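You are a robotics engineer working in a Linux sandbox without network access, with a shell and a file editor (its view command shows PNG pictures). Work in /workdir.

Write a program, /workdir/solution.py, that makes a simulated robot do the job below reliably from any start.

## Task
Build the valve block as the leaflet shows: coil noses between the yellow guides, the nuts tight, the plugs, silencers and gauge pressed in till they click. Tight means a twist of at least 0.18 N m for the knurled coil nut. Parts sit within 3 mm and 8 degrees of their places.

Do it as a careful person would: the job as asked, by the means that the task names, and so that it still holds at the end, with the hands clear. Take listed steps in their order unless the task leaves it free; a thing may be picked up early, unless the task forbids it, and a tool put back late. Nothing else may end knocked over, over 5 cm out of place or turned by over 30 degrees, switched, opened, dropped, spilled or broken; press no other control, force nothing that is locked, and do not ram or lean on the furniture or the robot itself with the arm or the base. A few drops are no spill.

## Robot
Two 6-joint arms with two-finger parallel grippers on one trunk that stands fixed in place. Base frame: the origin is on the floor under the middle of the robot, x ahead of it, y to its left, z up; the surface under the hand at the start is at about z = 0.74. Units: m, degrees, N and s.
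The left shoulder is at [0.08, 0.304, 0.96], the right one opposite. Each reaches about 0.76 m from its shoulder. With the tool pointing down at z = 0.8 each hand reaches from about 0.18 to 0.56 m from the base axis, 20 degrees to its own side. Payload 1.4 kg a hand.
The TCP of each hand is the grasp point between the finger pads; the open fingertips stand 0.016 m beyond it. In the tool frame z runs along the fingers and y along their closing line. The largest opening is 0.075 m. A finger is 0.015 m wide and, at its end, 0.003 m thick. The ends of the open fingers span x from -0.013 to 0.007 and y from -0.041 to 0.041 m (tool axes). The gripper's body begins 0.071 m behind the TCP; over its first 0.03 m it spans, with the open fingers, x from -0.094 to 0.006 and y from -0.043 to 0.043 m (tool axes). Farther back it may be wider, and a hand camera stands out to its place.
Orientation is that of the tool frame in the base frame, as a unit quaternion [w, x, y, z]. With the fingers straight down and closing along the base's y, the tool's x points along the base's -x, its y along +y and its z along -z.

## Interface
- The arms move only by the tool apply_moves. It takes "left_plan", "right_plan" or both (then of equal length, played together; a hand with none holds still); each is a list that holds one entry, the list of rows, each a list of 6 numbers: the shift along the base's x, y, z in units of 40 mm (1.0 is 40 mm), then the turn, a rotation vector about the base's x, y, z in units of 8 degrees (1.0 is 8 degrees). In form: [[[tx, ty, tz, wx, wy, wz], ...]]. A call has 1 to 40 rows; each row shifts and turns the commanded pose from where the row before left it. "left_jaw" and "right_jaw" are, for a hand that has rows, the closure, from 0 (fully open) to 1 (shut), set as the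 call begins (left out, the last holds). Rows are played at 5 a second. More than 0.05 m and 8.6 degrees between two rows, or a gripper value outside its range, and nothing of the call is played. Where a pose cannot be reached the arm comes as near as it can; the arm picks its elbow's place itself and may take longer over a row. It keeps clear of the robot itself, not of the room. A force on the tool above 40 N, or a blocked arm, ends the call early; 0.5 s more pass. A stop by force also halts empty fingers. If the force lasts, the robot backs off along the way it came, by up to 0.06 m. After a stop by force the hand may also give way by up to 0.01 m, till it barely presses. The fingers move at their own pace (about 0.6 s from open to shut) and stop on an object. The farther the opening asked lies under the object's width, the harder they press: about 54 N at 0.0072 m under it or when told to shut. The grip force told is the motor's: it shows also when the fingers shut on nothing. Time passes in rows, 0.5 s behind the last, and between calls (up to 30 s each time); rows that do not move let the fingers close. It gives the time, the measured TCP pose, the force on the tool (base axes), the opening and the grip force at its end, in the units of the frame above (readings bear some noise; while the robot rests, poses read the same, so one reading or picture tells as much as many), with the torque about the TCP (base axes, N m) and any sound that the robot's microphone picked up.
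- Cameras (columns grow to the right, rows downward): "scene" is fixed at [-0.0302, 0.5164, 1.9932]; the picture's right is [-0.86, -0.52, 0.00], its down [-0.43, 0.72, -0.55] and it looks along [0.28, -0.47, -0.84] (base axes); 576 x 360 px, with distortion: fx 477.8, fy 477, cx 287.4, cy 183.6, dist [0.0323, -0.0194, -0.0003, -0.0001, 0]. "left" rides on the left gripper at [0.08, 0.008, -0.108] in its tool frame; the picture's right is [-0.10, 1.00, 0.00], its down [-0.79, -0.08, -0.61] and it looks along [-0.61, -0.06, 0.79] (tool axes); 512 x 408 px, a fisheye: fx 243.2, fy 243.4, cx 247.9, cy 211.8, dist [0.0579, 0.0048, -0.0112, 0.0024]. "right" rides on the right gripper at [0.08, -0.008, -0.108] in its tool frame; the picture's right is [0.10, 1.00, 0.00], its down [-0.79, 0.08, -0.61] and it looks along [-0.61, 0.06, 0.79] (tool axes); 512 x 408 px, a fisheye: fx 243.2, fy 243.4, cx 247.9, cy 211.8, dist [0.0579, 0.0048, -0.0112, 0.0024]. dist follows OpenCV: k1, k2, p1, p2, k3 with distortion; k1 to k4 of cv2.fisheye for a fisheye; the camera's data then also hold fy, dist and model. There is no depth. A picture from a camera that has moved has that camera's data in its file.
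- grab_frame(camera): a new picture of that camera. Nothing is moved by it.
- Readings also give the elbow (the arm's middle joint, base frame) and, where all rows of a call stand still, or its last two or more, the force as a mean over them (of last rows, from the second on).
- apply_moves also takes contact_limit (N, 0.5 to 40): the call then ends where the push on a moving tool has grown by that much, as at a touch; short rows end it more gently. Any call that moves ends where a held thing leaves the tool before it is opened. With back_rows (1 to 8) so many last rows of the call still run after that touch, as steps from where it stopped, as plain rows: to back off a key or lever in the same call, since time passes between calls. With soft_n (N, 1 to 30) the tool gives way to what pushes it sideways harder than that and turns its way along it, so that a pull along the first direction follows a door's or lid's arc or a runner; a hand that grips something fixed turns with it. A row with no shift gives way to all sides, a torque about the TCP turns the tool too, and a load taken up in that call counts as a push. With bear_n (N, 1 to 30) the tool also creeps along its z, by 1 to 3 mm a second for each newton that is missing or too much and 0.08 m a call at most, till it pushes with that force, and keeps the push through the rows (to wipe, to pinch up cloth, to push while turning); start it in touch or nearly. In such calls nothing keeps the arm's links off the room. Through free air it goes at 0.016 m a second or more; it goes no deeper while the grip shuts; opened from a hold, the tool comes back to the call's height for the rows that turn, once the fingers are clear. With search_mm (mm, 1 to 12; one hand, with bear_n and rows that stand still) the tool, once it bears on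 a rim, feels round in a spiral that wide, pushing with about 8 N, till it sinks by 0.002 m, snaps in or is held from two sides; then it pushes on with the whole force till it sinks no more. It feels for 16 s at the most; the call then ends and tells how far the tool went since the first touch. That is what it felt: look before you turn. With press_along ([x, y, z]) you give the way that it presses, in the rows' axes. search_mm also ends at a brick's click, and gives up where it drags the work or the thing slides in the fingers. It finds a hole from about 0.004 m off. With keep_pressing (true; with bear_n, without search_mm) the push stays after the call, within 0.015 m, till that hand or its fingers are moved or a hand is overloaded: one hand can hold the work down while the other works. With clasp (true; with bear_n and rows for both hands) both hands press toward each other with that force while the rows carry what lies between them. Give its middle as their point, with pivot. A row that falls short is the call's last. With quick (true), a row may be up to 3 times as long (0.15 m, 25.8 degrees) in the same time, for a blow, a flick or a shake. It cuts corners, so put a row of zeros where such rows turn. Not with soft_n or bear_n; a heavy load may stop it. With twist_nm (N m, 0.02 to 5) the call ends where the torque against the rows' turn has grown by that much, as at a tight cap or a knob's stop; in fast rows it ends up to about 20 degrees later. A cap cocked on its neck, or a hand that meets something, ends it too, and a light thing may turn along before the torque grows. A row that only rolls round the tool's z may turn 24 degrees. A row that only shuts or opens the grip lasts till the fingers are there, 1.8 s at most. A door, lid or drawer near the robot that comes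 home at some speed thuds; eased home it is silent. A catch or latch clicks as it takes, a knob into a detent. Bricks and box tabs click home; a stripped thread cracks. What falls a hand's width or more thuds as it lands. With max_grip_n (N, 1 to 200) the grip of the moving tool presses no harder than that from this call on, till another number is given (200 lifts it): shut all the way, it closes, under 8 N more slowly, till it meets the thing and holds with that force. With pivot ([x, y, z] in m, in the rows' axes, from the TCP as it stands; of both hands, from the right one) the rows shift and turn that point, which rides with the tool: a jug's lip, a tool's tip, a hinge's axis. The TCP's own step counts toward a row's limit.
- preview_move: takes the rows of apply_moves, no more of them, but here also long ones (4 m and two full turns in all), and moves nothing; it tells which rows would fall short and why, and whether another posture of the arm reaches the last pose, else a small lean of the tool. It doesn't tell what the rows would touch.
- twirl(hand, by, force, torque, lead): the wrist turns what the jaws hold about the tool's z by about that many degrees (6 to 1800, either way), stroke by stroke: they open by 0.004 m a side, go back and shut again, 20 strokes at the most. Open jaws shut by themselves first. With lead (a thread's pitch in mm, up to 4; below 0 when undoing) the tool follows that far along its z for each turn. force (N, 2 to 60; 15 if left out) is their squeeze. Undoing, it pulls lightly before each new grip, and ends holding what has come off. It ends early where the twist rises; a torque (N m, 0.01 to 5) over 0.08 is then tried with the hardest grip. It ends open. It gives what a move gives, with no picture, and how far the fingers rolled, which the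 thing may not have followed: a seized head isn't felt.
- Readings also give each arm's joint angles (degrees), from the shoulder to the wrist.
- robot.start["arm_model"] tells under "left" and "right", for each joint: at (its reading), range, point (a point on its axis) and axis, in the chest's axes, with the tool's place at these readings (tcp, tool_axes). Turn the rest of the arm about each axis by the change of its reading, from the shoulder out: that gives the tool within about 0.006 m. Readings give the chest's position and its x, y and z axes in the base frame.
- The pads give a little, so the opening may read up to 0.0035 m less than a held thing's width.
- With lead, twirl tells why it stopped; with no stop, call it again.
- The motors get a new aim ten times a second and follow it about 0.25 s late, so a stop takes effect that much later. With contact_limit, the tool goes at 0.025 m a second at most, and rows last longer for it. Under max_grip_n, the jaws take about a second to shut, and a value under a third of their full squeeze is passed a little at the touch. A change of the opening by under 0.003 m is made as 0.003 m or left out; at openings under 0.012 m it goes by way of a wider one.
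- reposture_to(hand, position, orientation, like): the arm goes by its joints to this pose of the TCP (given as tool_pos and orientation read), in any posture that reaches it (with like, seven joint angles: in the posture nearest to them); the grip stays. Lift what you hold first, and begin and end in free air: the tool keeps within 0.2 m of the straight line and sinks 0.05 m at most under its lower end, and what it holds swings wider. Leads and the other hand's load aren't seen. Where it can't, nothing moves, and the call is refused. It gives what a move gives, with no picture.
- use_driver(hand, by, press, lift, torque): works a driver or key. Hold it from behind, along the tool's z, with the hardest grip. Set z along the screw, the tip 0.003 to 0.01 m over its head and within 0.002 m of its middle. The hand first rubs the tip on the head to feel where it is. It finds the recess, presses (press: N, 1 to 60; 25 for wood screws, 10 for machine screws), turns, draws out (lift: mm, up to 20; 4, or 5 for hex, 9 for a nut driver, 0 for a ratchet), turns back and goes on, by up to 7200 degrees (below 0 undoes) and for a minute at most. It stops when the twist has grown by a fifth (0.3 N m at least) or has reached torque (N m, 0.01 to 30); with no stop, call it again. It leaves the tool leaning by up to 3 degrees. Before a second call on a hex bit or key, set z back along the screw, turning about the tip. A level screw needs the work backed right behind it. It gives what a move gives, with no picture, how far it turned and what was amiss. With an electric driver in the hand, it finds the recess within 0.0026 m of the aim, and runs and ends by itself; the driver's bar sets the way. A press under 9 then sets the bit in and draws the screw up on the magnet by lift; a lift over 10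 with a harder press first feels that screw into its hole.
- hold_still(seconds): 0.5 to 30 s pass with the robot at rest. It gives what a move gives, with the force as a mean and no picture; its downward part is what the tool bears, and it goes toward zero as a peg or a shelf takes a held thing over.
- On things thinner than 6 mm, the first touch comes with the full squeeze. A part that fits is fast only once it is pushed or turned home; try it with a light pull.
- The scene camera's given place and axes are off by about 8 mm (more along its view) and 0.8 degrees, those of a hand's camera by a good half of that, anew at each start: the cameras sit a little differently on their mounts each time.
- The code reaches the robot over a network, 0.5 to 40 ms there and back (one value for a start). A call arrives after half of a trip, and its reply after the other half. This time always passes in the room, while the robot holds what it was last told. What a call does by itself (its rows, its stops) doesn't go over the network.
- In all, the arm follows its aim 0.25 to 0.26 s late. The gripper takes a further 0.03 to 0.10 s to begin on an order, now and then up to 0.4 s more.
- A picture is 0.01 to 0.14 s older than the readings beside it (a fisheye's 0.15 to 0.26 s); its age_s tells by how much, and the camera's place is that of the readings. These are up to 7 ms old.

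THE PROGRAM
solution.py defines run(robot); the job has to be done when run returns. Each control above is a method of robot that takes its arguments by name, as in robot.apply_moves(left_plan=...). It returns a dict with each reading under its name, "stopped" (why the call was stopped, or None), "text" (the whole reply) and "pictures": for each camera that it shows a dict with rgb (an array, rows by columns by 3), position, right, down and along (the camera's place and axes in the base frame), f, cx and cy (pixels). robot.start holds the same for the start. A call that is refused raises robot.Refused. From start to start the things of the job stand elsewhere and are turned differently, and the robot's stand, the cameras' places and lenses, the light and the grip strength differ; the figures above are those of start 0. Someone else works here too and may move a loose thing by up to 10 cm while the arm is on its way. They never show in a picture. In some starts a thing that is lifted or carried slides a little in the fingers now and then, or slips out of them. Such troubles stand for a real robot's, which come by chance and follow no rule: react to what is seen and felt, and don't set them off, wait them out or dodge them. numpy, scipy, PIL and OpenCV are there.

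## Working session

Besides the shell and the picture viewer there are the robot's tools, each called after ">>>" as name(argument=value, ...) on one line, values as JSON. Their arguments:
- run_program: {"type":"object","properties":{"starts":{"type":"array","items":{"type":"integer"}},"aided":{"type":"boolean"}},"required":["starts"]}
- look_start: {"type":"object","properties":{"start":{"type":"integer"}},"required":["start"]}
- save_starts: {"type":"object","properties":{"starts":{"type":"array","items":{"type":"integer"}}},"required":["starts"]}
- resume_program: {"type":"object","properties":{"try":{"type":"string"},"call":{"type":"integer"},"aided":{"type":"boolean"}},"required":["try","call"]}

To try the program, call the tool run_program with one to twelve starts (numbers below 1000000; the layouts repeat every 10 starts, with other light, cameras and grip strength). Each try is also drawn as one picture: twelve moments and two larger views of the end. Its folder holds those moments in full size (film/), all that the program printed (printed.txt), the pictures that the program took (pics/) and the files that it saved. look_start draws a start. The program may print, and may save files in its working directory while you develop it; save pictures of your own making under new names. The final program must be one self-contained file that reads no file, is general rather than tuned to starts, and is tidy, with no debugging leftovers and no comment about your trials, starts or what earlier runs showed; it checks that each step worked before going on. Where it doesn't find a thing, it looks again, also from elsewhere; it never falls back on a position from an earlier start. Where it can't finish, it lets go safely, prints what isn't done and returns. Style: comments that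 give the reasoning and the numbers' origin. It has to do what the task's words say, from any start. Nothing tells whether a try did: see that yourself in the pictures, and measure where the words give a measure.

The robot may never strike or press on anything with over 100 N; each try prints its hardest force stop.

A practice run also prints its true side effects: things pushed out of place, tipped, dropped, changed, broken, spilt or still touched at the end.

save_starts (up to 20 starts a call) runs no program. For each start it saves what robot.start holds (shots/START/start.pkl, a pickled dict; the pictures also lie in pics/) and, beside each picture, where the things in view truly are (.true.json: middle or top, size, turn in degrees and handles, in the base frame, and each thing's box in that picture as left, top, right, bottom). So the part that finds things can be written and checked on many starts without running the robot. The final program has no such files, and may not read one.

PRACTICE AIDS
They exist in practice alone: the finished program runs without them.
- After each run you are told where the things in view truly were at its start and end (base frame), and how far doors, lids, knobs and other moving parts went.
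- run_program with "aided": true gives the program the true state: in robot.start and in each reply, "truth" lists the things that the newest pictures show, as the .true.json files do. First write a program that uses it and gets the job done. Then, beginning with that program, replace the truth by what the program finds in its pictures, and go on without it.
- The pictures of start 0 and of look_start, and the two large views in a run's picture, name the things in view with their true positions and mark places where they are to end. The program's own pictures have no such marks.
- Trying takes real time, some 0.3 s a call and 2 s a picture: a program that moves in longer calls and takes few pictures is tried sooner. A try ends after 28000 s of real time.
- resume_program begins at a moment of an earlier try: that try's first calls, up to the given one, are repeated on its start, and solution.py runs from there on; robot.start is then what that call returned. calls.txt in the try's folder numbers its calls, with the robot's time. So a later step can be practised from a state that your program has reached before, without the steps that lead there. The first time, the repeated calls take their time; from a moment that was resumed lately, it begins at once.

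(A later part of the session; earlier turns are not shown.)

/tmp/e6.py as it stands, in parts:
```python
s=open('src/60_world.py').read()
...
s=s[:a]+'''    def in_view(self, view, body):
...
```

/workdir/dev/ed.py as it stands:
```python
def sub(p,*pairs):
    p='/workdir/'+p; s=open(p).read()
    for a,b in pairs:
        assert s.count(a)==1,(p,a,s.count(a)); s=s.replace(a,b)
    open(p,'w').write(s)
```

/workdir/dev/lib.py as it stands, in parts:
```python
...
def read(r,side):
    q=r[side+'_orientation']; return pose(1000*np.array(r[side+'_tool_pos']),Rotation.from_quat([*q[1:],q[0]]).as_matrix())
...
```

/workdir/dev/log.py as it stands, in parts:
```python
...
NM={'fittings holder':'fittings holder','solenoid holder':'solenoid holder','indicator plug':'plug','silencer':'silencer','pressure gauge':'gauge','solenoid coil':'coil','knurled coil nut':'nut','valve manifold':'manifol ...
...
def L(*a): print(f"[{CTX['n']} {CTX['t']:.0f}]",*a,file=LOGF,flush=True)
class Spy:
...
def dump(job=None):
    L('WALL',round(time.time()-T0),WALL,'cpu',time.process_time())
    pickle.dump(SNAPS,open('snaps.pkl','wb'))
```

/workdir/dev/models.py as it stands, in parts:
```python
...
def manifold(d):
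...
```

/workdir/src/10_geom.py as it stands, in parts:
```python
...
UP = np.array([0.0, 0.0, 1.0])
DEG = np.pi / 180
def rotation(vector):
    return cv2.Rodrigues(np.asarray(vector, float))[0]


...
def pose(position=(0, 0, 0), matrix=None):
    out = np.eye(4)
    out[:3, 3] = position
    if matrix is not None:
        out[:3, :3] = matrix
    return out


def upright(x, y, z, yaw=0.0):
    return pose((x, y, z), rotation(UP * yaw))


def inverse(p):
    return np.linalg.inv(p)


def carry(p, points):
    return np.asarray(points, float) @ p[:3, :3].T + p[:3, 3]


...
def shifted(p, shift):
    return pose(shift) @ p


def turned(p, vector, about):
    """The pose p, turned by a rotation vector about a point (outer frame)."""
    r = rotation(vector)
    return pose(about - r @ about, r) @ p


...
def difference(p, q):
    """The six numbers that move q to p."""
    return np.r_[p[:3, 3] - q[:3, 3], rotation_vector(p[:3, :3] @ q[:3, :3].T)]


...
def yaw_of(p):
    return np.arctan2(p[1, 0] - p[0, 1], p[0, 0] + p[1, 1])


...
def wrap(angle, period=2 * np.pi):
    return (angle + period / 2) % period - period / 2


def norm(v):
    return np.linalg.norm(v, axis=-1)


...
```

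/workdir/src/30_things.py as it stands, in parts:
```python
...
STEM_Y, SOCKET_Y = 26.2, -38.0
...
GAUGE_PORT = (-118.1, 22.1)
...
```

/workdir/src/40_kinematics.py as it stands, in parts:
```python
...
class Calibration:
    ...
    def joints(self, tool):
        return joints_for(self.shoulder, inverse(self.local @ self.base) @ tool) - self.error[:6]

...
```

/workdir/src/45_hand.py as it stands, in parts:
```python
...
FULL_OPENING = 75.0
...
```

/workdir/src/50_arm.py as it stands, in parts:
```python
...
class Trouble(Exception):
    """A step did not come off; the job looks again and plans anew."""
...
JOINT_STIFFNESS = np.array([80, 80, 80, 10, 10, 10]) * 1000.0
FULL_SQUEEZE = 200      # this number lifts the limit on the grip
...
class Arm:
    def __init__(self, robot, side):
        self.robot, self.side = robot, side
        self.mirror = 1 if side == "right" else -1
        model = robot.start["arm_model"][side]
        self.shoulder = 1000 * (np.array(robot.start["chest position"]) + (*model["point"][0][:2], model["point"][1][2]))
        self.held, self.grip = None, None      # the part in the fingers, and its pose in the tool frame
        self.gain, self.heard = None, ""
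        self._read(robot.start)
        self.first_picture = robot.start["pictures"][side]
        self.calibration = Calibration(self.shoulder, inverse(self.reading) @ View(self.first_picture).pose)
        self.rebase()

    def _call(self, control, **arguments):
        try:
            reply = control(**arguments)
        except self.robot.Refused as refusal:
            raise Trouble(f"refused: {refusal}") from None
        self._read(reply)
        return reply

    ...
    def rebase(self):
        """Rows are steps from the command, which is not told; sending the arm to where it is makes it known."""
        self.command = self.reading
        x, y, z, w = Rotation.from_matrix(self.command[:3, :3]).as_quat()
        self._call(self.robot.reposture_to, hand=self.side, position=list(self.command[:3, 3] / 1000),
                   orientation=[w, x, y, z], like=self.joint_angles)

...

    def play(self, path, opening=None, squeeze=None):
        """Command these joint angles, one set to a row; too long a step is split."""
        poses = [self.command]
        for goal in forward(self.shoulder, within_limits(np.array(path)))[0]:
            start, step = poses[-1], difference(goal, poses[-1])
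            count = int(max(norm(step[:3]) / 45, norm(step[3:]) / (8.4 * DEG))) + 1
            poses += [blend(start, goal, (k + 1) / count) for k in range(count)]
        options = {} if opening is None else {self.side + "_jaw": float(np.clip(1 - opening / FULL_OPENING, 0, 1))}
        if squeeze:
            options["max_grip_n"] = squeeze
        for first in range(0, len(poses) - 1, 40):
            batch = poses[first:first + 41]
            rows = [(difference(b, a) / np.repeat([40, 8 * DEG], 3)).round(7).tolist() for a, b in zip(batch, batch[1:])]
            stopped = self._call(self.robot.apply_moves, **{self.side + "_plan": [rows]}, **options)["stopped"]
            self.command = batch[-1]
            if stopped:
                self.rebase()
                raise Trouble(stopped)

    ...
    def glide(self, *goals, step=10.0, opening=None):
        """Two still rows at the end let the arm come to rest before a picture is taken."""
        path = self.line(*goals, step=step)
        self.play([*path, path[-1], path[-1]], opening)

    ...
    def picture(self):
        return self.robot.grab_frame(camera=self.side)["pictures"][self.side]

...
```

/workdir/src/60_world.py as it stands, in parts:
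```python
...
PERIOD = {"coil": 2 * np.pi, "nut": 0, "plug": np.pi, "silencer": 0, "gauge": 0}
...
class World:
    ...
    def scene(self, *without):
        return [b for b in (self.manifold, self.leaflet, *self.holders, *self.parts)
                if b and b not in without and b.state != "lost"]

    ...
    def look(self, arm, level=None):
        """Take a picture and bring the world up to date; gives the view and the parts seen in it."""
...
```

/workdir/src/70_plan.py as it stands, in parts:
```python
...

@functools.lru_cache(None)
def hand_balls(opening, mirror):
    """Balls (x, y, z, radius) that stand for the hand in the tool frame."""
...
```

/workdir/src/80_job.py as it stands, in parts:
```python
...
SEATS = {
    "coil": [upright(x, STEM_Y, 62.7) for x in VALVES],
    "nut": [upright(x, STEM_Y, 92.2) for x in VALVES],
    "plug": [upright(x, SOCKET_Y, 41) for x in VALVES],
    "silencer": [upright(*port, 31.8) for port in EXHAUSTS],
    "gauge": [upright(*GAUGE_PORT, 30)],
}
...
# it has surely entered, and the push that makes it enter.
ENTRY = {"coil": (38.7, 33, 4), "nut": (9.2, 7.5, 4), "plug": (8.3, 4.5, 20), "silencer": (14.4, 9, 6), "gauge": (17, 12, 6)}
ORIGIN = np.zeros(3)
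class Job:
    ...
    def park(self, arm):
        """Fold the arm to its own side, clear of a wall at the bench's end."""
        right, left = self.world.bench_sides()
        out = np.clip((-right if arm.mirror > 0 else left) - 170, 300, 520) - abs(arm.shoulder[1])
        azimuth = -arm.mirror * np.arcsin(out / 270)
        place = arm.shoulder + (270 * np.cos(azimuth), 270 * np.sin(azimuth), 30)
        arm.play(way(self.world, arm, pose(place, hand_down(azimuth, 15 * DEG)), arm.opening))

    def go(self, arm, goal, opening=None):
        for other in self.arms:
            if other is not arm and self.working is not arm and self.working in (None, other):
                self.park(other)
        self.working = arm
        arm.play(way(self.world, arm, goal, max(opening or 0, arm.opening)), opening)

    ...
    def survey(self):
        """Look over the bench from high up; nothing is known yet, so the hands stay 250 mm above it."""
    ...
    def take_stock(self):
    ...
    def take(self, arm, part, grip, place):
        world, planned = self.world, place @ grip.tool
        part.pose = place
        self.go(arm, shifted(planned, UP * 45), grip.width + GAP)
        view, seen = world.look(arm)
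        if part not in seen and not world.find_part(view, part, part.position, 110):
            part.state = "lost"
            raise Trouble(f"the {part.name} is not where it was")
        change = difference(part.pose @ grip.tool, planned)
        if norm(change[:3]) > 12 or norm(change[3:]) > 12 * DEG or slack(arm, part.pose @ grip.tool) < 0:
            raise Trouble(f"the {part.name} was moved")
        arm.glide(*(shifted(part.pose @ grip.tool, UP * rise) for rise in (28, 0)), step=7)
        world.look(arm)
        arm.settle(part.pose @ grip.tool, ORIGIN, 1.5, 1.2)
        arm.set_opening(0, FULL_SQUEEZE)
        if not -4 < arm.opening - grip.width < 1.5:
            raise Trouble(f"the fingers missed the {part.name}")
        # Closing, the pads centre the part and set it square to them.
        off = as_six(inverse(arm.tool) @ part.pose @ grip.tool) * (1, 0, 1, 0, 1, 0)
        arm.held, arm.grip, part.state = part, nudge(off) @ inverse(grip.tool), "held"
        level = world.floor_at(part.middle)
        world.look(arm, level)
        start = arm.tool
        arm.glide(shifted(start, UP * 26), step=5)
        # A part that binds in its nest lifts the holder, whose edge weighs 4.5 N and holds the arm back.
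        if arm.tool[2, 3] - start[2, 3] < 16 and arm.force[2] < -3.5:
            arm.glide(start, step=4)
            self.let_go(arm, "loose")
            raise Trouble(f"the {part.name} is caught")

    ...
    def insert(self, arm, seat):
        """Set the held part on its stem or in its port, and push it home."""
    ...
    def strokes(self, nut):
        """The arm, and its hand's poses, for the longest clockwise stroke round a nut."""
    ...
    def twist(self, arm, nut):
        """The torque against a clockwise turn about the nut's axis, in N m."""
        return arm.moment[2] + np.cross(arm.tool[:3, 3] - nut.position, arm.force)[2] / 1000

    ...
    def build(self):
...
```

```bash
cd /workdir && cat dev/ed.py dev/build.py && python3 - <<'E'
import sys; sys.path.insert(0,'dev')
from ed import sub
sub('src/50_arm.py','''    def play(self, path, opening=None, squeeze=None):
        """Command these joint angles, one set to a row; too long a step is split."""''','''    def play(self, path, opening=None, **options):
        """Command these joint angles, one set to a row; too long a step is split.

        Gives False where a limit on the twist ended the move; any other stop is trouble.
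        """''')
sub('src/50_arm.py','''        options = {} if opening is None else {self.side + "_jaw": float(np.clip(1 - opening / FULL_OPENING, 0, 1))}
        if squeeze:
            options["max_grip_n"] = squeeze
''','''        if opening is not None:
            options[self.side + "_jaw"] = float(np.clip(1 - opening / FULL_OPENING, 0, 1))
''')
sub('src/50_arm.py','''                self.rebase()
                raise Trouble(stopped)

    def set_opening(self, opening, squeeze=None):
        self.play([self.q], opening, squeeze)
''','''                self.rebase()
                if "twist_nm" in options and ("twist" in stopped or "torque" in stopped):
                    return False
                raise Trouble(stopped)
        return True

    def set_opening(self, opening, squeeze=FULL_SQUEEZE):
        self.play([self.q], opening, max_grip_n=squeeze)
''')
sub('src/80_job.py','''        change = difference(part.pose @ grip.tool, planned)
''','''        part.pose = turned_like(part.name, part.pose, place)
        change = difference(part.pose @ grip.tool, planned)
''')
sub('src/70_plan.py','''@functools.lru_cache(None)
def hand_balls''','''def turned_like(kind, place, model):
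    """Of the poses that cannot be told from `place`, the one whose turn is nearest to the model's."""
    turn = yaw_of(inverse(place) @ model)
    return place @ upright(0, 0, 0, turn - wrap(turn, PERIOD[kind]) if PERIOD[kind] else turn)


@functools.lru_cache(None)
def hand_balls''')
sub('src/80_job.py','''upright(x, STEM_Y, 92.2)''','''upright(x, STEM_Y, 92.2)''')
sub('src/80_job.py','''[upright(*port, 31.8) for''','''[upright(*port, 32.8) for''')
sub('src/80_job.py','''upright(*GAUGE_PORT, 30)''','''upright(*GAUGE_PORT, 32.8)''')
sub('src/80_job.py','''"silencer": (14.4, 9, 6), "gauge": (17, 12, 6)}''','''"silencer": (13.4, 8, 6), "gauge": (14.2, 9, 6)}''')
E
cat src/10_geom.py | grep -n "def " 
cat > dev/x7.py <<'E'
def lagt(arm,nut):
    tool=arm.tool; q0=arm.calibration.joints(tool); q1=arm.calibration.joints(turned(tool,-UP*0.01,nut.position))
    return float((JOINT_STIFFNESS*(arm.aim-arm.q))@((q1-q0)/0.01))/1000
def tyaw(arm,nut):
    arm.picture(); T=[t for t in CTX['truth'] if NM.get(t['name'])=='nut']
    C=CTX['M']@inverse(CTX['job'].world.manifold.pose); c=carry(C,nut.position)
    t=min(T,key=lambda t:norm(np.array(t['centre'][:2])*1e3-c[:2])); return t['yaw'],t['centre'][2]
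def hyaw(arm): return yaw_of(arm.tool@pose(matrix=rotation(UP*np.pi/2)))/DEG
def tighten(job,nut,seat):
    arm,tools=job.strokes(nut); wide=36.6; CTX['nuts']=CTX.get('nuts',0)+1
    L('STROKE',len(tools),'tilt',np.arccos(-tools[0][2,2])/DEG)
    job.go(arm,shifted(tools[0],UP*25),wide); job.world.look(arm); arm.glide(tools[0],step=6)
    total=0; drop=0
    def P(k=None): return arm.calibration.joints(shifted(tools,-UP*drop))
    for stroke in range(40):
        path=P(); arm.set_opening(0,25); g=CTX['last'][arm.side+'_grasp_force']; y0=hyaw(arm); w=arm.opening
        try: done=arm.play([*path[1:],path[-1]],twist_nm=0.15)
        except Trouble as t: L('TR',t); done=False
        turn=(y0-hyaw(arm)+10)%360-10; total+=turn; drop=min(6.5,max(0,total-150)/360*1.5); ty=tyaw(arm,nut)
        L('RUN',done,f'g {g} w {w:.1f} {arm.opening:.1f} turn {turn:.0f} total {total:.0f} lag {lagt(arm,nut):.2f} M {job.twist(arm,nut):.2f}',ty)
        arm.set_opening(wide); k=int(np.clip(turn/8,0,len(tools)-1)); arm.play([*P()[k::-1],P()[0]])
        if ty[1]<0.8405 and not done: break
        if stroke%3==2: job.world.look(arm)
    def fine(a): return arm.calibration.joints(turned(CTX['t0'],-UP*a*DEG,nut.position))
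    def regrip(sq):
        arm.set_opening(wide); arm.play([P()[1]]*3); arm.set_opening(0,sq); arm.play([arm.q]*3); CTX['t0']=arm.tool; CTX['y0']=hyaw(arm)
        L('GRIP',sq,CTX['last'][arm.side+'_grasp_force'],round(arm.opening,1),tyaw(arm,nut))
    def steps(n,lim,st=2.0,pic=True):
        for k in range(1,n+1):
            arm.play([fine(k*st)]*3); t=lagt(arm,nut)
            L('STEP',k*st,f'hand {(CTX["y0"]-hyaw(arm)+10)%360-10:.1f} lag {t:.2f} M {job.twist(arm,nut):.2f} w {arm.opening:.1f}',tyaw(arm,nut) if pic else '',(arm.tool[:3,3]-turned(CTX['t0'],-UP*k*st*DEG,nut.position)[:3,3]))
            if t>lim or 'crack' in arm.heard: break
    arm.heard=''
    if CTX['nuts']==1:
        regrip(200); steps(20,0.75)
        for sq in (10,20,30): regrip(sq); steps(7,2,3.0,False)
        regrip(200); steps(22,3,3.0)
    else:
        for tw in (0.15,0.2,0.3,0.3,0.3,0.45,0.45,0.6):
            regrip(200); done=arm.play([fine(a) for a in np.arange(1.5,45,1.5)],twist_nm=tw)
            L('TW',tw,done,f'hand {(CTX["y0"]-hyaw(arm)+10)%360-10:.1f}',tyaw(arm,nut))
    arm.set_opening(wide); arm.glide(shifted(arm.tool,UP*35),step=8)
Job.tighten=tighten
def run(robot):
    job=Job(Spy(robot)); CTX['job']=job
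    try:
        job.survey(); job.take_stock(); L('stock',[p.name[:2] for p in job.world.scene()])
        for k in ('coil','nut'): SEATS[k]=SEATS[k][::2]
        for k in ('plug','silencer','gauge'): del SEATS[k]
        job.build(); job.park(job.working)
    except Exception: L(traceback.format_exc()); print(traceback.format_exc()[-200:])
    L('DONE',len(job.done)); print(len(job.done)); dump()
E
python3 dev/build.py log.py x7.py && python3 -c "import solution"
```

```text
def sub(p,*pairs):
    p='/workdir/'+p; s=open(p).read()
    for a,b in pairs:
        assert s.count(a)==1,(p,a,s.count(a)); s=s.replace(a,b)
    open(p,'w').write(s)
import sys,glob
src=''.join(open(f).read().rstrip()+'\n\n\n' for f in sorted(glob.glob('/workdir/src/*.py')))
extra=''.join(open('/workdir/dev/'+f).read()+'\n' for f in sys.argv[1:])
open('/workdir/solution.py','w').write((src+extra).rstrip()+'\n'); compile(src+extra,'s','exec'); print(len((src+extra).split('\n')),'lines')
18:def rotation(vector):
22:def rotation_vector(matrix):
26:def pose(position=(0, 0, 0), matrix=None):
34:def upright(x, y, z, yaw=0.0):
38:def inverse(p):
42:def carry(p, points):
46:def nudge(six):
51:def as_six(p):
55:def shifted(p, shift):
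59:def turned(p, vector, about):
65:def moved(p, six):
70:def difference(p, q):
75:def blend(p, q, share):
80:def yaw_of(p):
84:def lean_of(p):
88:def wrap(angle, period=2 * np.pi):
92:def norm(v):
96:def unit(v):
1950 linesTraceback (most recent call last):
  File "<stdin>", line 3, in <module>
  File "/workdir/dev/ed.py", line 3, in sub
    for a,b in pairs:
        ^^^
ValueError: too many values to unpack (expected 2)
```

```bash
cd /workdir && cat > dev/ed.py <<'E'
def sub(p,*pairs):
    if isinstance(pairs[0],str): pairs=list(zip(pairs[::2],pairs[1::2]))
    p='/workdir/'+p; s=open(p).read()
    for a,b in pairs:
        assert s.count(a)==1,(p,a,s.count(a)); s=s.replace(a,b)
    open(p,'w').write(s)
E
python3 - <<'E'
import sys; sys.path.insert(0,'dev')
from ed import sub
sub('src/50_arm.py','''    def play(self, path, opening=None, squeeze=None):
        """Command these joint angles, one set to a row; too long a step is split."""''','''    def play(self, path, opening=None, **options):
        """Command these joint angles, one set to a row; too long a step is split.

        Gives False where a limit on the twist ended the move; any other stop is trouble.
        """''')
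sub('src/50_arm.py','''        options = {} if opening is None else {self.side + "_jaw": float(np.clip(1 - opening / FULL_OPENING, 0, 1))}
        if squeeze:
            options["max_grip_n"] = squeeze
''','''        if opening is not None:
            options[self.side + "_jaw"] = float(np.clip(1 - opening / FULL_OPENING, 0, 1))
''')
sub('src/50_arm.py','''                self.rebase()
                raise Trouble(stopped)

    def set_opening(self, opening, squeeze=None):
        self.play([self.q], opening, squeeze)
''','''                self.rebase()
                if "twist_nm" in options and ("twist" in stopped or "torque" in stopped):
                    return False
                raise Trouble(stopped)
        return True

    def set_opening(self, opening, squeeze=FULL_SQUEEZE):
        self.play([self.q], opening, max_grip_n=squeeze)
''')
sub('src/80_job.py','''        change = difference(part.pose @ grip.tool, planned)
''','''        part.pose = turned_like(part.name, part.pose, place)
        change = difference(part.pose @ grip.tool, planned)
''')
sub('src/70_plan.py','''@functools.lru_cache(None)
def hand_balls''','''def turned_like(kind, place, model):
    """Of the poses that cannot be told from `place`, the one whose turn is nearest to the model's."""
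    turn = yaw_of(inverse(place) @ model)
    return place @ upright(0, 0, 0, turn - wrap(turn, PERIOD[kind]) if PERIOD[kind] else turn)


@functools.lru_cache(None)
def hand_balls''')
sub('src/80_job.py','''[upright(*port, 31.8) for''','''[upright(*port, 32.8) for''')
sub('src/80_job.py','''upright(*GAUGE_PORT, 30)''','''upright(*GAUGE_PORT, 32.8)''')
sub('src/80_job.py','''"silencer": (14.4, 9, 6), "gauge": (17, 12, 6)}''','''"silencer": (13.4, 8, 6), "gauge": (14.2, 9, 6)}''')
E
sed -n 48,99p src/10_geom.py; python3 dev/build.py log.py x7.py && python3 -c "import solution"
```

```text
    return pose(six[:3], rotation(six[3:6]))


def as_six(p):
    return np.r_[p[:3, 3], rotation_vector(p[:3, :3])]


def shifted(p, shift):
    return pose(shift) @ p


def turned(p, vector, about):
    """The pose p, turned by a rotation vector about a point (outer frame)."""
    r = rotation(vector)
    return pose(about - r @ about, r) @ p


def moved(p, six):
    """The pose p, shifted and turned about its own origin along the outer axes."""
    return pose(p[:3, 3] + six[:3], rotation(six[3:6]) @ p[:3, :3])


def difference(p, q):
    """The six numbers that move q to p."""
    return np.r_[p[:3, 3] - q[:3, 3], rotation_vector(p[:3, :3] @ q[:3, :3].T)]


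def blend(p, q, share):
    """The pose this share of the straight way from p to q."""
    return moved(p, share * difference(q, p))


def yaw_of(p):
    return np.arctan2(p[1, 0] - p[0, 1], p[0, 0] + p[1, 1])


def lean_of(p):
    return np.arccos(np.clip(p[2, 2], -1, 1))


def wrap(angle, period=2 * np.pi):
    return (angle + period / 2) % period - period / 2


def norm(v):
    return np.linalg.norm(v, axis=-1)


def unit(v):
    return v / np.maximum(norm(v), 1e-9)[..., None]


1962 lines
```

```bash
cd /workdir && python3 - <<'E'
import sys; sys.path.insert(0,'dev')
from ed import sub
sub('dev/x7.py','return yaw_of(arm.tool@pose(matrix=rotation(UP*np.pi/2)))/DEG','return np.arctan2(arm.tool[1,1],arm.tool[0,1])/DEG')
E
python3 dev/build.py log.py x7.py
```

```text
1962 lines
```

>>> run_program(starts=[10,13,15,17], aided=true)

```text
start 10: the program ran to its end; ended at 920 s after 486 calls; force stops 0; side effects: none; picture: runs/012_start10/film.png
truly, at the start (base frame, m): valve manifold middle [0.448, -0.192, 0.791], turned 7.0 degrees; solenoid coil middle [0.538, 0.142, 0.765], turned -73.0 degrees; solenoid coil middle [0.555, 0.085, 0.765], turned -73.0 degrees; solenoid coil middle [0.572, 0.027, 0.765], turned -73.0 degrees; knurled coil nut middle [0.474, 0.123, 0.758], turned -73.0 degrees; knurled coil nut middle [0.492, 0.066, 0.758], turned -73.0 degrees; knurled coil nut middle [0.509, 0.023, 0.759], turned 107.0 degrees; indicator plug middle [0.455, -0.372, 0.764], turned -90.0 degrees; indicator plug middle [0.445, -0.417, 0.764], turned -118.0 degrees; indicator plug middle [0.443, -0.496, 0.764], turned 96.0 degrees; silencer middle [0.521, -0.372, 0.773], turned -90.0 degrees; silencer middle [0.522, -0.432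, 0.773], turned -90.0 degrees; pressure gauge middle [0.522, -0.492, 0.771], turned -90.0 degrees; fittings holder middle [0.492, -0.432, 0.752], turned -90.0 degrees; solenoid holder middle [0.526, 0.076, 0.749], turned -73.0 degrees
truly, at the end (base frame, m): valve manifold middle [0.448, -0.192, 0.791], turned 7.0 degrees; solenoid coil middle [0.538, 0.142, 0.765], turned -73.0 degrees; solenoid coil middle [0.387, -0.18, 0.817], turned 8.0 degrees; solenoid coil middle [0.503, -0.164, 0.817], turned 8.0 degrees; knurled coil nut middle [0.474, 0.123, 0.758], turned -73.0 degrees; knurled coil nut middle [0.502, -0.159, 0.84], turned -4.0 degrees; knurled coil nut middle [0.387, -0.174, 0.84], turned -136.0 degrees; indicator plug middle [0.455, -0.372, 0.764], turned -90.0 degrees; indicator plug middle [0.445, -0.417, 0.764], turned -118.0 degrees; indicator plug middle [0.443, -0.496, 0.764], turned 96.0 degrees; silencer middle [0.521, -0.372, 0.773], turned -90.0 degrees; silencer middle [0.522, -0.432, 0.773], turned -90.0 degrees; pressure gauge middle [0.522, -0.492, 0.771], turned -90.0 degrees; solenoid holder middle [0.526, 0.076, 0.749], turned -73.0 degrees; fittings holder middle [0.492, -0.432, 0.752], turned -90.0 degrees
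4

start 13: the program ran to its end; ended at 861 s after 469 calls; force stops 0; side effects: none; picture: runs/012_start13/film.png
truly, at the start (base frame, m): valve manifold middle [0.548, 0.109, 0.791], turned 94.0 degrees; solenoid coil middle [0.649, 0.446, 0.765], turned -103.0 degrees; solenoid coil middle [0.636, 0.388, 0.765], turned -103.0 degrees; solenoid coil middle [0.622, 0.329, 0.765], turned -103.0 degrees; knurled coil nut middle [0.564, 0.447, 0.758], turned -176.0 degrees; knurled coil nut middle [0.571, 0.403, 0.758], turned -103.0 degrees; knurled coil nut middle [0.558, 0.344, 0.758], turned -103.0 degrees; indicator plug middle [0.443, -0.126, 0.764], turned -77.0 degrees; indicator plug middle [0.441, -0.204, 0.764], turned 158.0 degrees; indicator plug middle [0.469, -0.243, 0.764], turned -77.0 degrees; silencer middle [0.507, -0.112, 0.773], turned -77.0 degrees; silencer middle [0.521, -0.17, 0.773], turned -77.0 degrees; pressure gauge middle [0.534, -0.229, 0.771], turned -77.0 degrees; fittings holder middle [0.491, -0.177, 0.752], turned -77.0 degrees; solenoid holder middle [0.606, 0.395, 0.749], turned -103.0 degrees
truly, at the end (base frame, m): valve manifold middle [0.548, 0.109, 0.791], turned 94.0 degrees; solenoid coil middle [0.649, 0.446, 0.765], turned -103.0 degrees; solenoid coil middle [0.524, 0.166, 0.817], turned 91.0 degrees; solenoid coil middle [0.532, 0.049, 0.817], turned 95.0 degrees; knurled coil nut middle [0.526, 0.049, 0.84], turned 101.0 degrees; knurled coil nut middle [0.571, 0.403, 0.758], turned -103.0 degrees; knurled coil nut middle [0.518, 0.165, 0.84], turned -171.0 degrees; indicator plug middle [0.443, -0.126, 0.764], turned -77.0 degrees; indicator plug middle [0.441, -0.204, 0.764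], turned 158.0 degrees; indicator plug middle [0.469, -0.243, 0.764], turned -77.0 degrees; silencer middle [0.507, -0.112, 0.773], turned -77.0 degrees; silencer middle [0.521, -0.17, 0.773], turned -77.0 degrees; pressure gauge middle [0.534, -0.229, 0.771], turned -77.0 degrees; fittings holder middle [0.491, -0.177, 0.752], turned -77.0 degrees; solenoid holder middle [0.606, 0.395, 0.749], turned -103.0 degrees
4

start 15: the program ran to its end; ended at 863 s after 505 calls; force stops 0; side effects: none; picture: runs/012_start15/film.png
truly, at the start (base frame, m): valve manifold middle [0.557, 0.02, 0.791], turned -144.0 degrees; solenoid coil middle [0.531, 0.372, 0.765], turned -64.0 degrees; solenoid coil middle [0.557, 0.318, 0.765], turned -64.0 degrees; solenoid coil middle [0.583, 0.264, 0.765], turned -64.0 degrees; knurled coil nut middle [0.471, 0.344, 0.758], turned -64.0 degrees; knurled coil nut middle [0.497, 0.29, 0.758], turned -64.0 degrees; knurled coil nut middle [0.499, 0.243, 0.758], turned 47.0 degrees; indicator plug middle [0.443, -0.22, 0.764], turned -100.0 degrees; indicator plug middle [0.423, -0.259, 0.764], turned 97.0 degrees; indicator plug middle [0.421, -0.338, 0.764], turned -100.0 degrees; silencer middle [0.508, -0.232, 0.773], turned -100.0 degrees; silencer middle [0.497, -0.291, 0.773], turned -100.0 degrees; pressure gauge middle [0.486, -0.35, 0.771], turned -100.0 degrees; fittings holder middle [0.467, -0.285, 0.752], turned -100.0 degrees; solenoid holder middle [0.53, 0.305, 0.749], turned -64.0 degrees
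truly, at the end (base frame, m): valve manifold middle [0.557, 0.02, 0.791], turned -144.0 degrees; solenoid coil middle [0.522, -0.031, 0.817], turned -146.0 degrees; solenoid coil middle [0.616, 0.038, 0.817], turned -146.0 degrees; solenoid coil middle [0.583, 0.264, 0.765], turned -65.0 degrees; knurled coil nut middle [0.619, 0.033, 0.84], turned -44.0 degrees; knurled coil nut middle [0.497, 0.29, 0.758], turned -65.0 degrees; knurled coil nut middle [0.526, -0.035, 0.84], turned 36.0 degrees; indicator plug middle [0.443, -0.22, 0.764], turned -100.0 degrees; indicator plug middle [0.423, -0.259, 0.764], turned 97.0 degrees; indicator plug middle [0.421, -0.338, 0.764], turned -100.0 degrees; silencer middle [0.508, -0.232, 0.773], turned -100.0 degrees; silencer middle [0.497, -0.291, 0.773], turned -100.0 degrees; pressure gauge middle [0.486, -0.35, 0.771], turned -100.0 degrees; fittings holder middle [0.467, -0.285, 0.752], turned -100.0 degrees; solenoid holder middle [0.53, 0.306, 0.749], turned -65.0 degrees
4

start 17: the program ran to its end; ended at 883 s after 485 calls; force stops 0; side effects: none; picture: runs/012_start17/film.png
truly, at the start (base frame, m): valve manifold middle [0.585, 0.125, 0.791], turned -167.0 degrees; solenoid coil middle [0.599, 0.459, 0.765], turned -114.0 degrees; solenoid coil middle [0.575, 0.404, 0.765], turned -114.0 degrees; solenoid coil middle [0.55, 0.35, 0.765], turned -114.0 degrees; knurled coil nut middle [0.523, 0.483, 0.758], turned -18.0 degrees; knurled coil nut middle [0.514, 0.431, 0.758], turned -114.0 degrees; knurled coil nut middle [0.49, 0.376, 0.758], turned -114.0 degrees; indicator plug middle [0.522, -0.077, 0.764], turned -118.0 degrees; indicator plug middle [0.493, -0.13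, 0.764], turned -118.0 degrees; indicator plug middle [0.465, -0.183, 0.764], turned -118.0 degrees; silencer middle [0.58, -0.109, 0.773], turned -118.0 degrees; silencer middle [0.558, -0.177, 0.773], turned -102.0 degrees; pressure gauge middle [0.523, -0.214, 0.771], turned -118.0 degrees; solenoid holder middle [0.547, 0.417, 0.749], turned -114.0 degrees; fittings holder middle [0.525, -0.147, 0.752], turned -118.0 degrees
truly, at the end (base frame, m): valve manifold middle [0.585, 0.125, 0.791], turned -167.0 degrees; solenoid coil middle [0.599, 0.459, 0.765], turned -114.0 degrees; solenoid coil middle [0.646, 0.119, 0.817], turned -166.0 degrees; solenoid coil middle [0.532, 0.093, 0.817], turned -168.0 degrees; knurled coil nut middle [0.523, 0.483, 0.758], turned -18.0 degrees; knurled coil nut middle [0.647, 0.113, 0.84], turned -94.0 degrees; knurled coil nut middle [0.534, 0.087, 0.84], turned 11.0 degrees; indicator plug middle [0.522, -0.077, 0.764], turned -118.0 degrees; indicator plug middle [0.493, -0.13, 0.764], turned -118.0 degrees; indicator plug middle [0.465, -0.183, 0.764], turned -118.0 degrees; silencer middle [0.58, -0.109, 0.773], turned -118.0 degrees; silencer middle [0.558, -0.177, 0.773], turned -102.0 degrees; pressure gauge middle [0.523, -0.214, 0.771], turned -118.0 degrees; fittings holder middle [0.525, -0.147, 0.752], turned -118.0 degrees; solenoid holder middle [0.547, 0.417, 0.749], turned -114.0 degrees
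4
```

```bash
cd /workdir; grep -hE "STROKE|RUN|GRIP|STEP|TW |TR |TROUBLE|TEXT" runs/012_start10/log.txt | grep -v "stops so far: [0-9]*$" | sed -E 's/^\[[0-9 ]+\] +//; s/ +/ /g; s/\[ /[/g; s/ \]/]/g; s/the commanded pose.*//' | cut -c1-130
```

```text
TEXT apply_moves the right tool went since the first touch: [-0.0003, -0.0008, -0.0013]
TROUBLE the coil does not go down
TEXT apply_moves the right tool went since the first touch: [-0.0019, -0.0003, -0.004]
STROKE 33 tilt 15.00000000000007
RUN True g 26.9 w 24.8 24.7 turn 255 total 255 lag 0.45 M 0.05 (-147.0, 0.846)
RUN True g 5.0 w 25.7 24.8 turn 256 total 511 lag 0.11 M 0.04 (-41.0, 0.845)
RUN True g 26.7 w 24.7 24.5 turn 255 total 766 lag 0.47 M 0.01 (63.0, 0.844)
RUN True g 20.9 w 24.8 24.7 turn 256 total 1022 lag 0.18 M -0.02 (172.0, 0.843)
RUN True g 19.3 w 25.2 24.7 turn 256 total 1278 lag 0.57 M -0.03 (-86.0, 0.842)
RUN True g 26.2 w 24.8 24.7 turn 256 total 1534 lag 0.38 M 0.01 (22.0, 0.842)
RUN True g 26.7 w 24.8 24.7 turn 255 total 1789 lag 0.46 M 0.07 (125.0, 0.841)
TEXT apply_moves stopped in row 28 (right hand): the torque grew by the amount asked; 
RUN False g 20.6 w 25.0 24.7 turn 217 total 2006 lag -0.13 M -0.03 (-85.0, 0.84)
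GRIP 200 54.2 24.3 (-85.0, 0.84)
STEP 2.0 hand 0.9 lag 0.69 M 0.14 w 24.3 (-86.0, 0.84) [-0.4 0.4 -0.1]
STEP 4.0 hand 2.5 lag 0.75 M 0.15 w 24.3 (-88.0, 0.84) [-0.3 0.4 -0.2]
GRIP 10 11.0 25.0 (-88.0, 0.84)
STEP 3.0 hand 2.4 lag 0.34 M 0.08 w 24.8 [-0.4 -0.1 0.]
STEP 6.0 hand 5.2 lag 0.56 M 0.08 w 24.8 [-0.5 -0.1 0.1]
STEP 9.0 hand 8.1 lag 0.59 M 0.11 w 24.8 [-0.9 -0. 0.2]
STEP 12.0 hand 11.3 lag 0.48 M 0.12 w 25.0 [-1. -0.3 0.1]
STEP 15.0 hand 14.1 lag 0.66 M 0.12 w 25.0 [-1.1 -0.4 0.4]
STEP 18.0 hand 17.3 lag 0.31 M 0.07 w 25.0 [-1.2 -0.7 0.4]
STEP 21.0 hand 20.3 lag 0.03 M 0.12 w 25.0 [-1.2 -0.9 0.4]
GRIP 20 16.6 25.2 (-101.0, 0.84)
STEP 3.0 hand 2.2 lag 0.43 M 0.07 w 25.2 [-0.4 0.3 0.1]
STEP 6.0 hand 5.2 lag 0.75 M 0.12 w 25.2 [-0.7 0. 0.1]
STEP 9.0 hand 8.5 lag 0.40 M 0.01 w 25.0 [-0.3 -0.4 0.3]
STEP 12.0 hand 11.4 lag 0.36 M -0.07 w 24.8 [-1.7 1.3 0.4]
STEP 15.0 hand 14.6 lag 0.06 M 0.08 w 24.7 [-1.9 1.2 -0.2]
STEP 18.0 hand 17.2 lag 0.21 M 0.13 w 24.7 [-1.7 0.8 0.1]
STEP 21.0 hand 20.0 lag 0.68 M 0.11 w 24.7 [-1.9 0.6 0.1]
GRIP 30 26.4 24.8 (-105.0, 0.84)
STEP 3.0 hand 1.9 lag 0.48 M 0.14 w 24.8 [-0.4 0.4 0.]
STEP 6.0 hand 4.7 lag 0.56 M 0.21 w 25.0 [-0.4 0.1 0.1]
STEP 9.0 hand 7.7 lag 0.98 M 0.16 w 25.0 [-0.9 0.3 0.1]
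STEP 12.0 hand 10.7 lag 1.12 M 0.18 w 24.8 [-0.9 0.1 0.1]
STEP 15.0 hand 14.2 lag 0.55 M 0.11 w 24.7 [-0.9 -0. -0.]
STEP 18.0 hand 17.0 lag 0.39 M 0.12 w 24.7 [-1. 0. 0.]
STEP 21.0 hand 19.6 lag 0.80 M 0.14 w 24.5 [-1.2 -0.1 0.]
GRIP 200 53.7 24.7 (-106.0, 0.84)
STEP 3.0 hand 0.9 lag 0.86 M 0.40 w 24.7 (-106.0, 0.84) [-0.5 1. -0.2]
STEP 6.0 hand 3.3 lag 1.02 M 0.39 w 24.7 (-107.0, 0.84) [-0.4 1. -0.4]
STEP 9.0 hand 6.8 lag 0.63 M 0.39 w 24.7 (-110.0, 0.84) [-0.4 0.8 -0.3]
STEP 12.0 hand 10.1 lag 0.62 M 0.34 w 24.7 (-113.0, 0.84) [-0.5 0.7 -0.2]
STEP 15.0 hand 12.8 lag 0.92 M 0.40 w 24.8 (-115.0, 0.84) [-0.4 0.4 -0.2]
STEP 18.0 hand 15.8 lag 1.07 M 0.48 w 24.8 (-118.0, 0.84) [-0.4 -0.5 -0.2]
STEP 21.0 hand 18.9 lag 1.02 M 0.50 w 24.8 (-121.0, 0.84) [-0.7 -0.5 -0.3]
STEP 24.0 hand 22.2 lag 0.61 M 0.15 w 24.8 (-124.0, 0.84) [-0.5 -0.7 -0.2]
STEP 27.0 hand 25.2 lag 0.86 M 0.14 w 24.8 (-127.0, 0.84) [-0.6 -1. -0.2]
STEP 30.0 hand 28.6 lag 0.25 M 0.22 w 24.8 (-130.0, 0.84) [-1.1 -0.7 -0.1]
STEP 33.0 hand 31.1 lag 0.85 M 0.19 w 24.8 (-132.0, 0.84) [-0.9 -1.3 -0.1]
STEP 36.0 hand 34.3 lag 0.69 M 0.23 w 24.8 (-136.0, 0.84) [-1.1 -1.3 -0.]
STEP 39.0 hand 36.3 lag 0.53 M 0.52 w 24.8 (-136.0, 0.84) [-1.1 -1.9 -0.3]
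STEP 42.0 hand 38.9 lag 0.86 M 0.56 w 24.8 (-136.0, 0.84) [-1.4 -1.7 -0.1]
STEP 45.0 hand 42.2 lag 0.73 M 0.51 w 24.8 (-136.0, 0.84) [-1.8 -2.1 -0.]
STEP 48.0 hand 45.2 lag 1.10 M 0.48 w 24.7 (-136.0, 0.84) [-2.1 -1.8 0.]
STEP 51.0 hand 48.7 lag 0.83 M 0.51 w 24.5 (-136.0, 0.84) [-2. -1.4 -0.2]
STEP 54.0 hand 51.1 lag 1.19 M 0.37 w 24.1 (-136.0, 0.84) [-2. -0.9 -0.1]
STEP 57.0 hand 53.6 lag 0.99 M 0.68 w 24.1 (-136.0, 0.84) [-2.2 -0.7 -0.1]
STEP 60.0 hand 55.6 lag 1.02 M 0.74 w 24.5 (-136.0, 0.84) [-2.2 -0.2 0.1]
STEP 63.0 hand 58.5 lag 1.00 M 0.76 w 24.7 (-136.0, 0.84) [-2.5 -1.1 0.]
STEP 66.0 hand 61.7 lag 0.85 M 0.64 w 24.8 (-136.0, 0.84) [-2.6 -1.3 0.2]
STROKE 30 tilt 0.0
RUN True g 20.8 w 24.7 24.7 turn 231 total 231 lag 0.51 M 0.01 (159.0, 0.847)
RUN True g 26.1 w 25.2 25.0 turn 231 total 463 lag 0.46 M 0.07 (-72.0, 0.846)
RUN True g 26.2 w 25.0 24.8 turn 231 total 694 lag 0.36 M -0.00 (59.0, 0.845)
TEXT apply_moves stopped in row 7 (right hand): the torque grew by the amount asked; 
RUN False g 22.4 w 29.6 23.5 turn 39 total 733 lag 0.08 M -0.02 (11.0, 0.845)
RUN True g 21.3 w 25.2 25.2 turn 232 total 964 lag 0.41 M 0.03 (140.0, 0.844)
RUN True g 26.0 w 24.8 24.7 turn 231 total 1196 lag 0.35 M 0.11 (-87.0, 0.843)
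RUN True g 26.6 w 24.8 24.7 turn 231 total 1427 lag 0.06 M 0.05 (40.0, 0.842)
TEXT apply_moves stopped in row 7 (right hand): the torque grew by the amount asked; 
RUN False g 23.0 w 31.6 23.5 turn 40 total 1467 lag -0.13 M 0.11 (8.0, 0.842)
TEXT apply_moves stopped in row 7 (right hand): the torque grew by the amount asked; 
RUN False g 24.1 w 32.1 24.5 turn 42 total 1509 lag 0.11 M 0.06 (-14.0, 0.842)
TEXT apply_moves stopped in row 7 (right hand): the torque grew by the amount asked; 
RUN False g 24.5 w 33.3 24.7 turn 42 total 1551 lag 0.03 M 0.04 (-43.0, 0.842)
RUN True g 20.5 w 29.9 24.7 turn 231 total 1781 lag 0.28 M 0.06 (98.0, 0.841)
TEXT apply_moves stopped in row 7 (right hand): the torque grew by the amount asked; 
RUN False g 25.3 w 33.3 24.7 turn 40 total 1822 lag -0.11 M 0.04 (77.0, 0.841)
TEXT apply_moves stopped in row 7 (right hand): the torque grew by the amount asked; 
RUN False g 25.6 w 29.4 24.7 turn 41 total 1863 lag 0.02 M -0.02 (47.0, 0.841)
TEXT apply_moves stopped in row 7 (right hand): the torque grew by the amount asked; 
RUN False g 13.8 w 30.6 24.8 turn 42 total 1904 lag -0.10 M 0.03 (17.0, 0.841)
TEXT apply_moves stopped in row 7 (right hand): the torque grew by the amount asked; 
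RUN False g 27.1 w 35.5 25.2 turn 45 total 1949 lag 0.11 M 0.04 (-5.0, 0.841)
TEXT apply_moves stopped in row 3 (right hand): the held thing left the tool; 
TR stopped in row 3 (right hand): the held thing left the tool; 
RUN False g 25.3 w 35.5 25.0 turn 20 total 1969 lag -0.18 M 0.02 (-6.0, 0.841)
TEXT apply_moves stopped in row 7 (right hand): the torque grew by the amount asked; 
RUN False g 22.7 w 29.9 25.3 turn 43 total 2012 lag 0.00 M 0.04 (-31.0, 0.841)
TEXT apply_moves stopped in row 7 (right hand): the torque grew by the amount asked; 
RUN False g 25.4 w 33.5 25.2 turn 42 total 2054 lag 0.02 M 0.07 (-63.0, 0.841)
TEXT apply_moves stopped in row 7 (right hand): the torque grew by the amount asked; 
RUN False g 21.8 w 33.8 25.2 turn 42 total 2096 lag 0.03 M 0.08 (-96.0, 0.841)
TEXT apply_moves stopped in row 7 (right hand): the torque grew by the amount asked; 
RUN False g 24.2 w 33.5 24.8 turn 40 total 2136 lag 0.04 M -0.02 (-131.0, 0.841)
TEXT apply_moves stopped in row 7 (right hand): the torque grew by the amount asked; 
RUN False g 24.2 w 33.5 24.7 turn 40 total 2176 lag 0.01 M 0.05 (-163.0, 0.84)
GRIP 200 53.9 24.5 (-163.0, 0.84)
TW 0.15 True hand 43.0 (156.0, 0.84)
GRIP 200 54.5 28.7 (153.0, 0.84)
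TEXT apply_moves stopped in row 22 (right hand): the torque grew by the amount asked; 
TW 0.2 False hand 29.1 (109.0, 0.84)
GRIP 200 54.1 27.9 (106.0, 0.84)
TEXT apply_moves stopped in row 23 (right hand): the torque grew by the amount asked; 
TW 0.3 False hand 30.2 (69.0, 0.84)
GRIP 200 54.3 29.2 (68.0, 0.84)
TEXT apply_moves stopped in row 21 (right hand): the torque grew by the amount asked; 
TW 0.3 False hand 27.5 (30.0, 0.84)
GRIP 200 54.0 29.1 (33.0, 0.84)
TEXT apply_moves stopped in row 19 (right hand): the torque grew by the amount asked; 
TW 0.3 False hand 24.4 (-4.0, 0.84)
GRIP 200 54.1 28.7 (-4.0, 0.84)
TEXT apply_moves stopped in row 17 (right hand): the torque grew by the amount asked; 
TW 0.45 False hand 21.3 (-4.0, 0.84)
GRIP 200 54.2 29.6 (-4.0, 0.84)
TEXT apply_moves stopped in row 19 (right hand): the torque grew by the amount asked; 
TW 0.45 False hand 23.4 (-4.0, 0.84)
GRIP 200 53.6 29.2 (-4.0, 0.84)
TEXT apply_moves stopped in row 19 (right hand): the torque grew by the amount asked; 
TW 0.6 False hand 23.1 (-4.0, 0.84)
```

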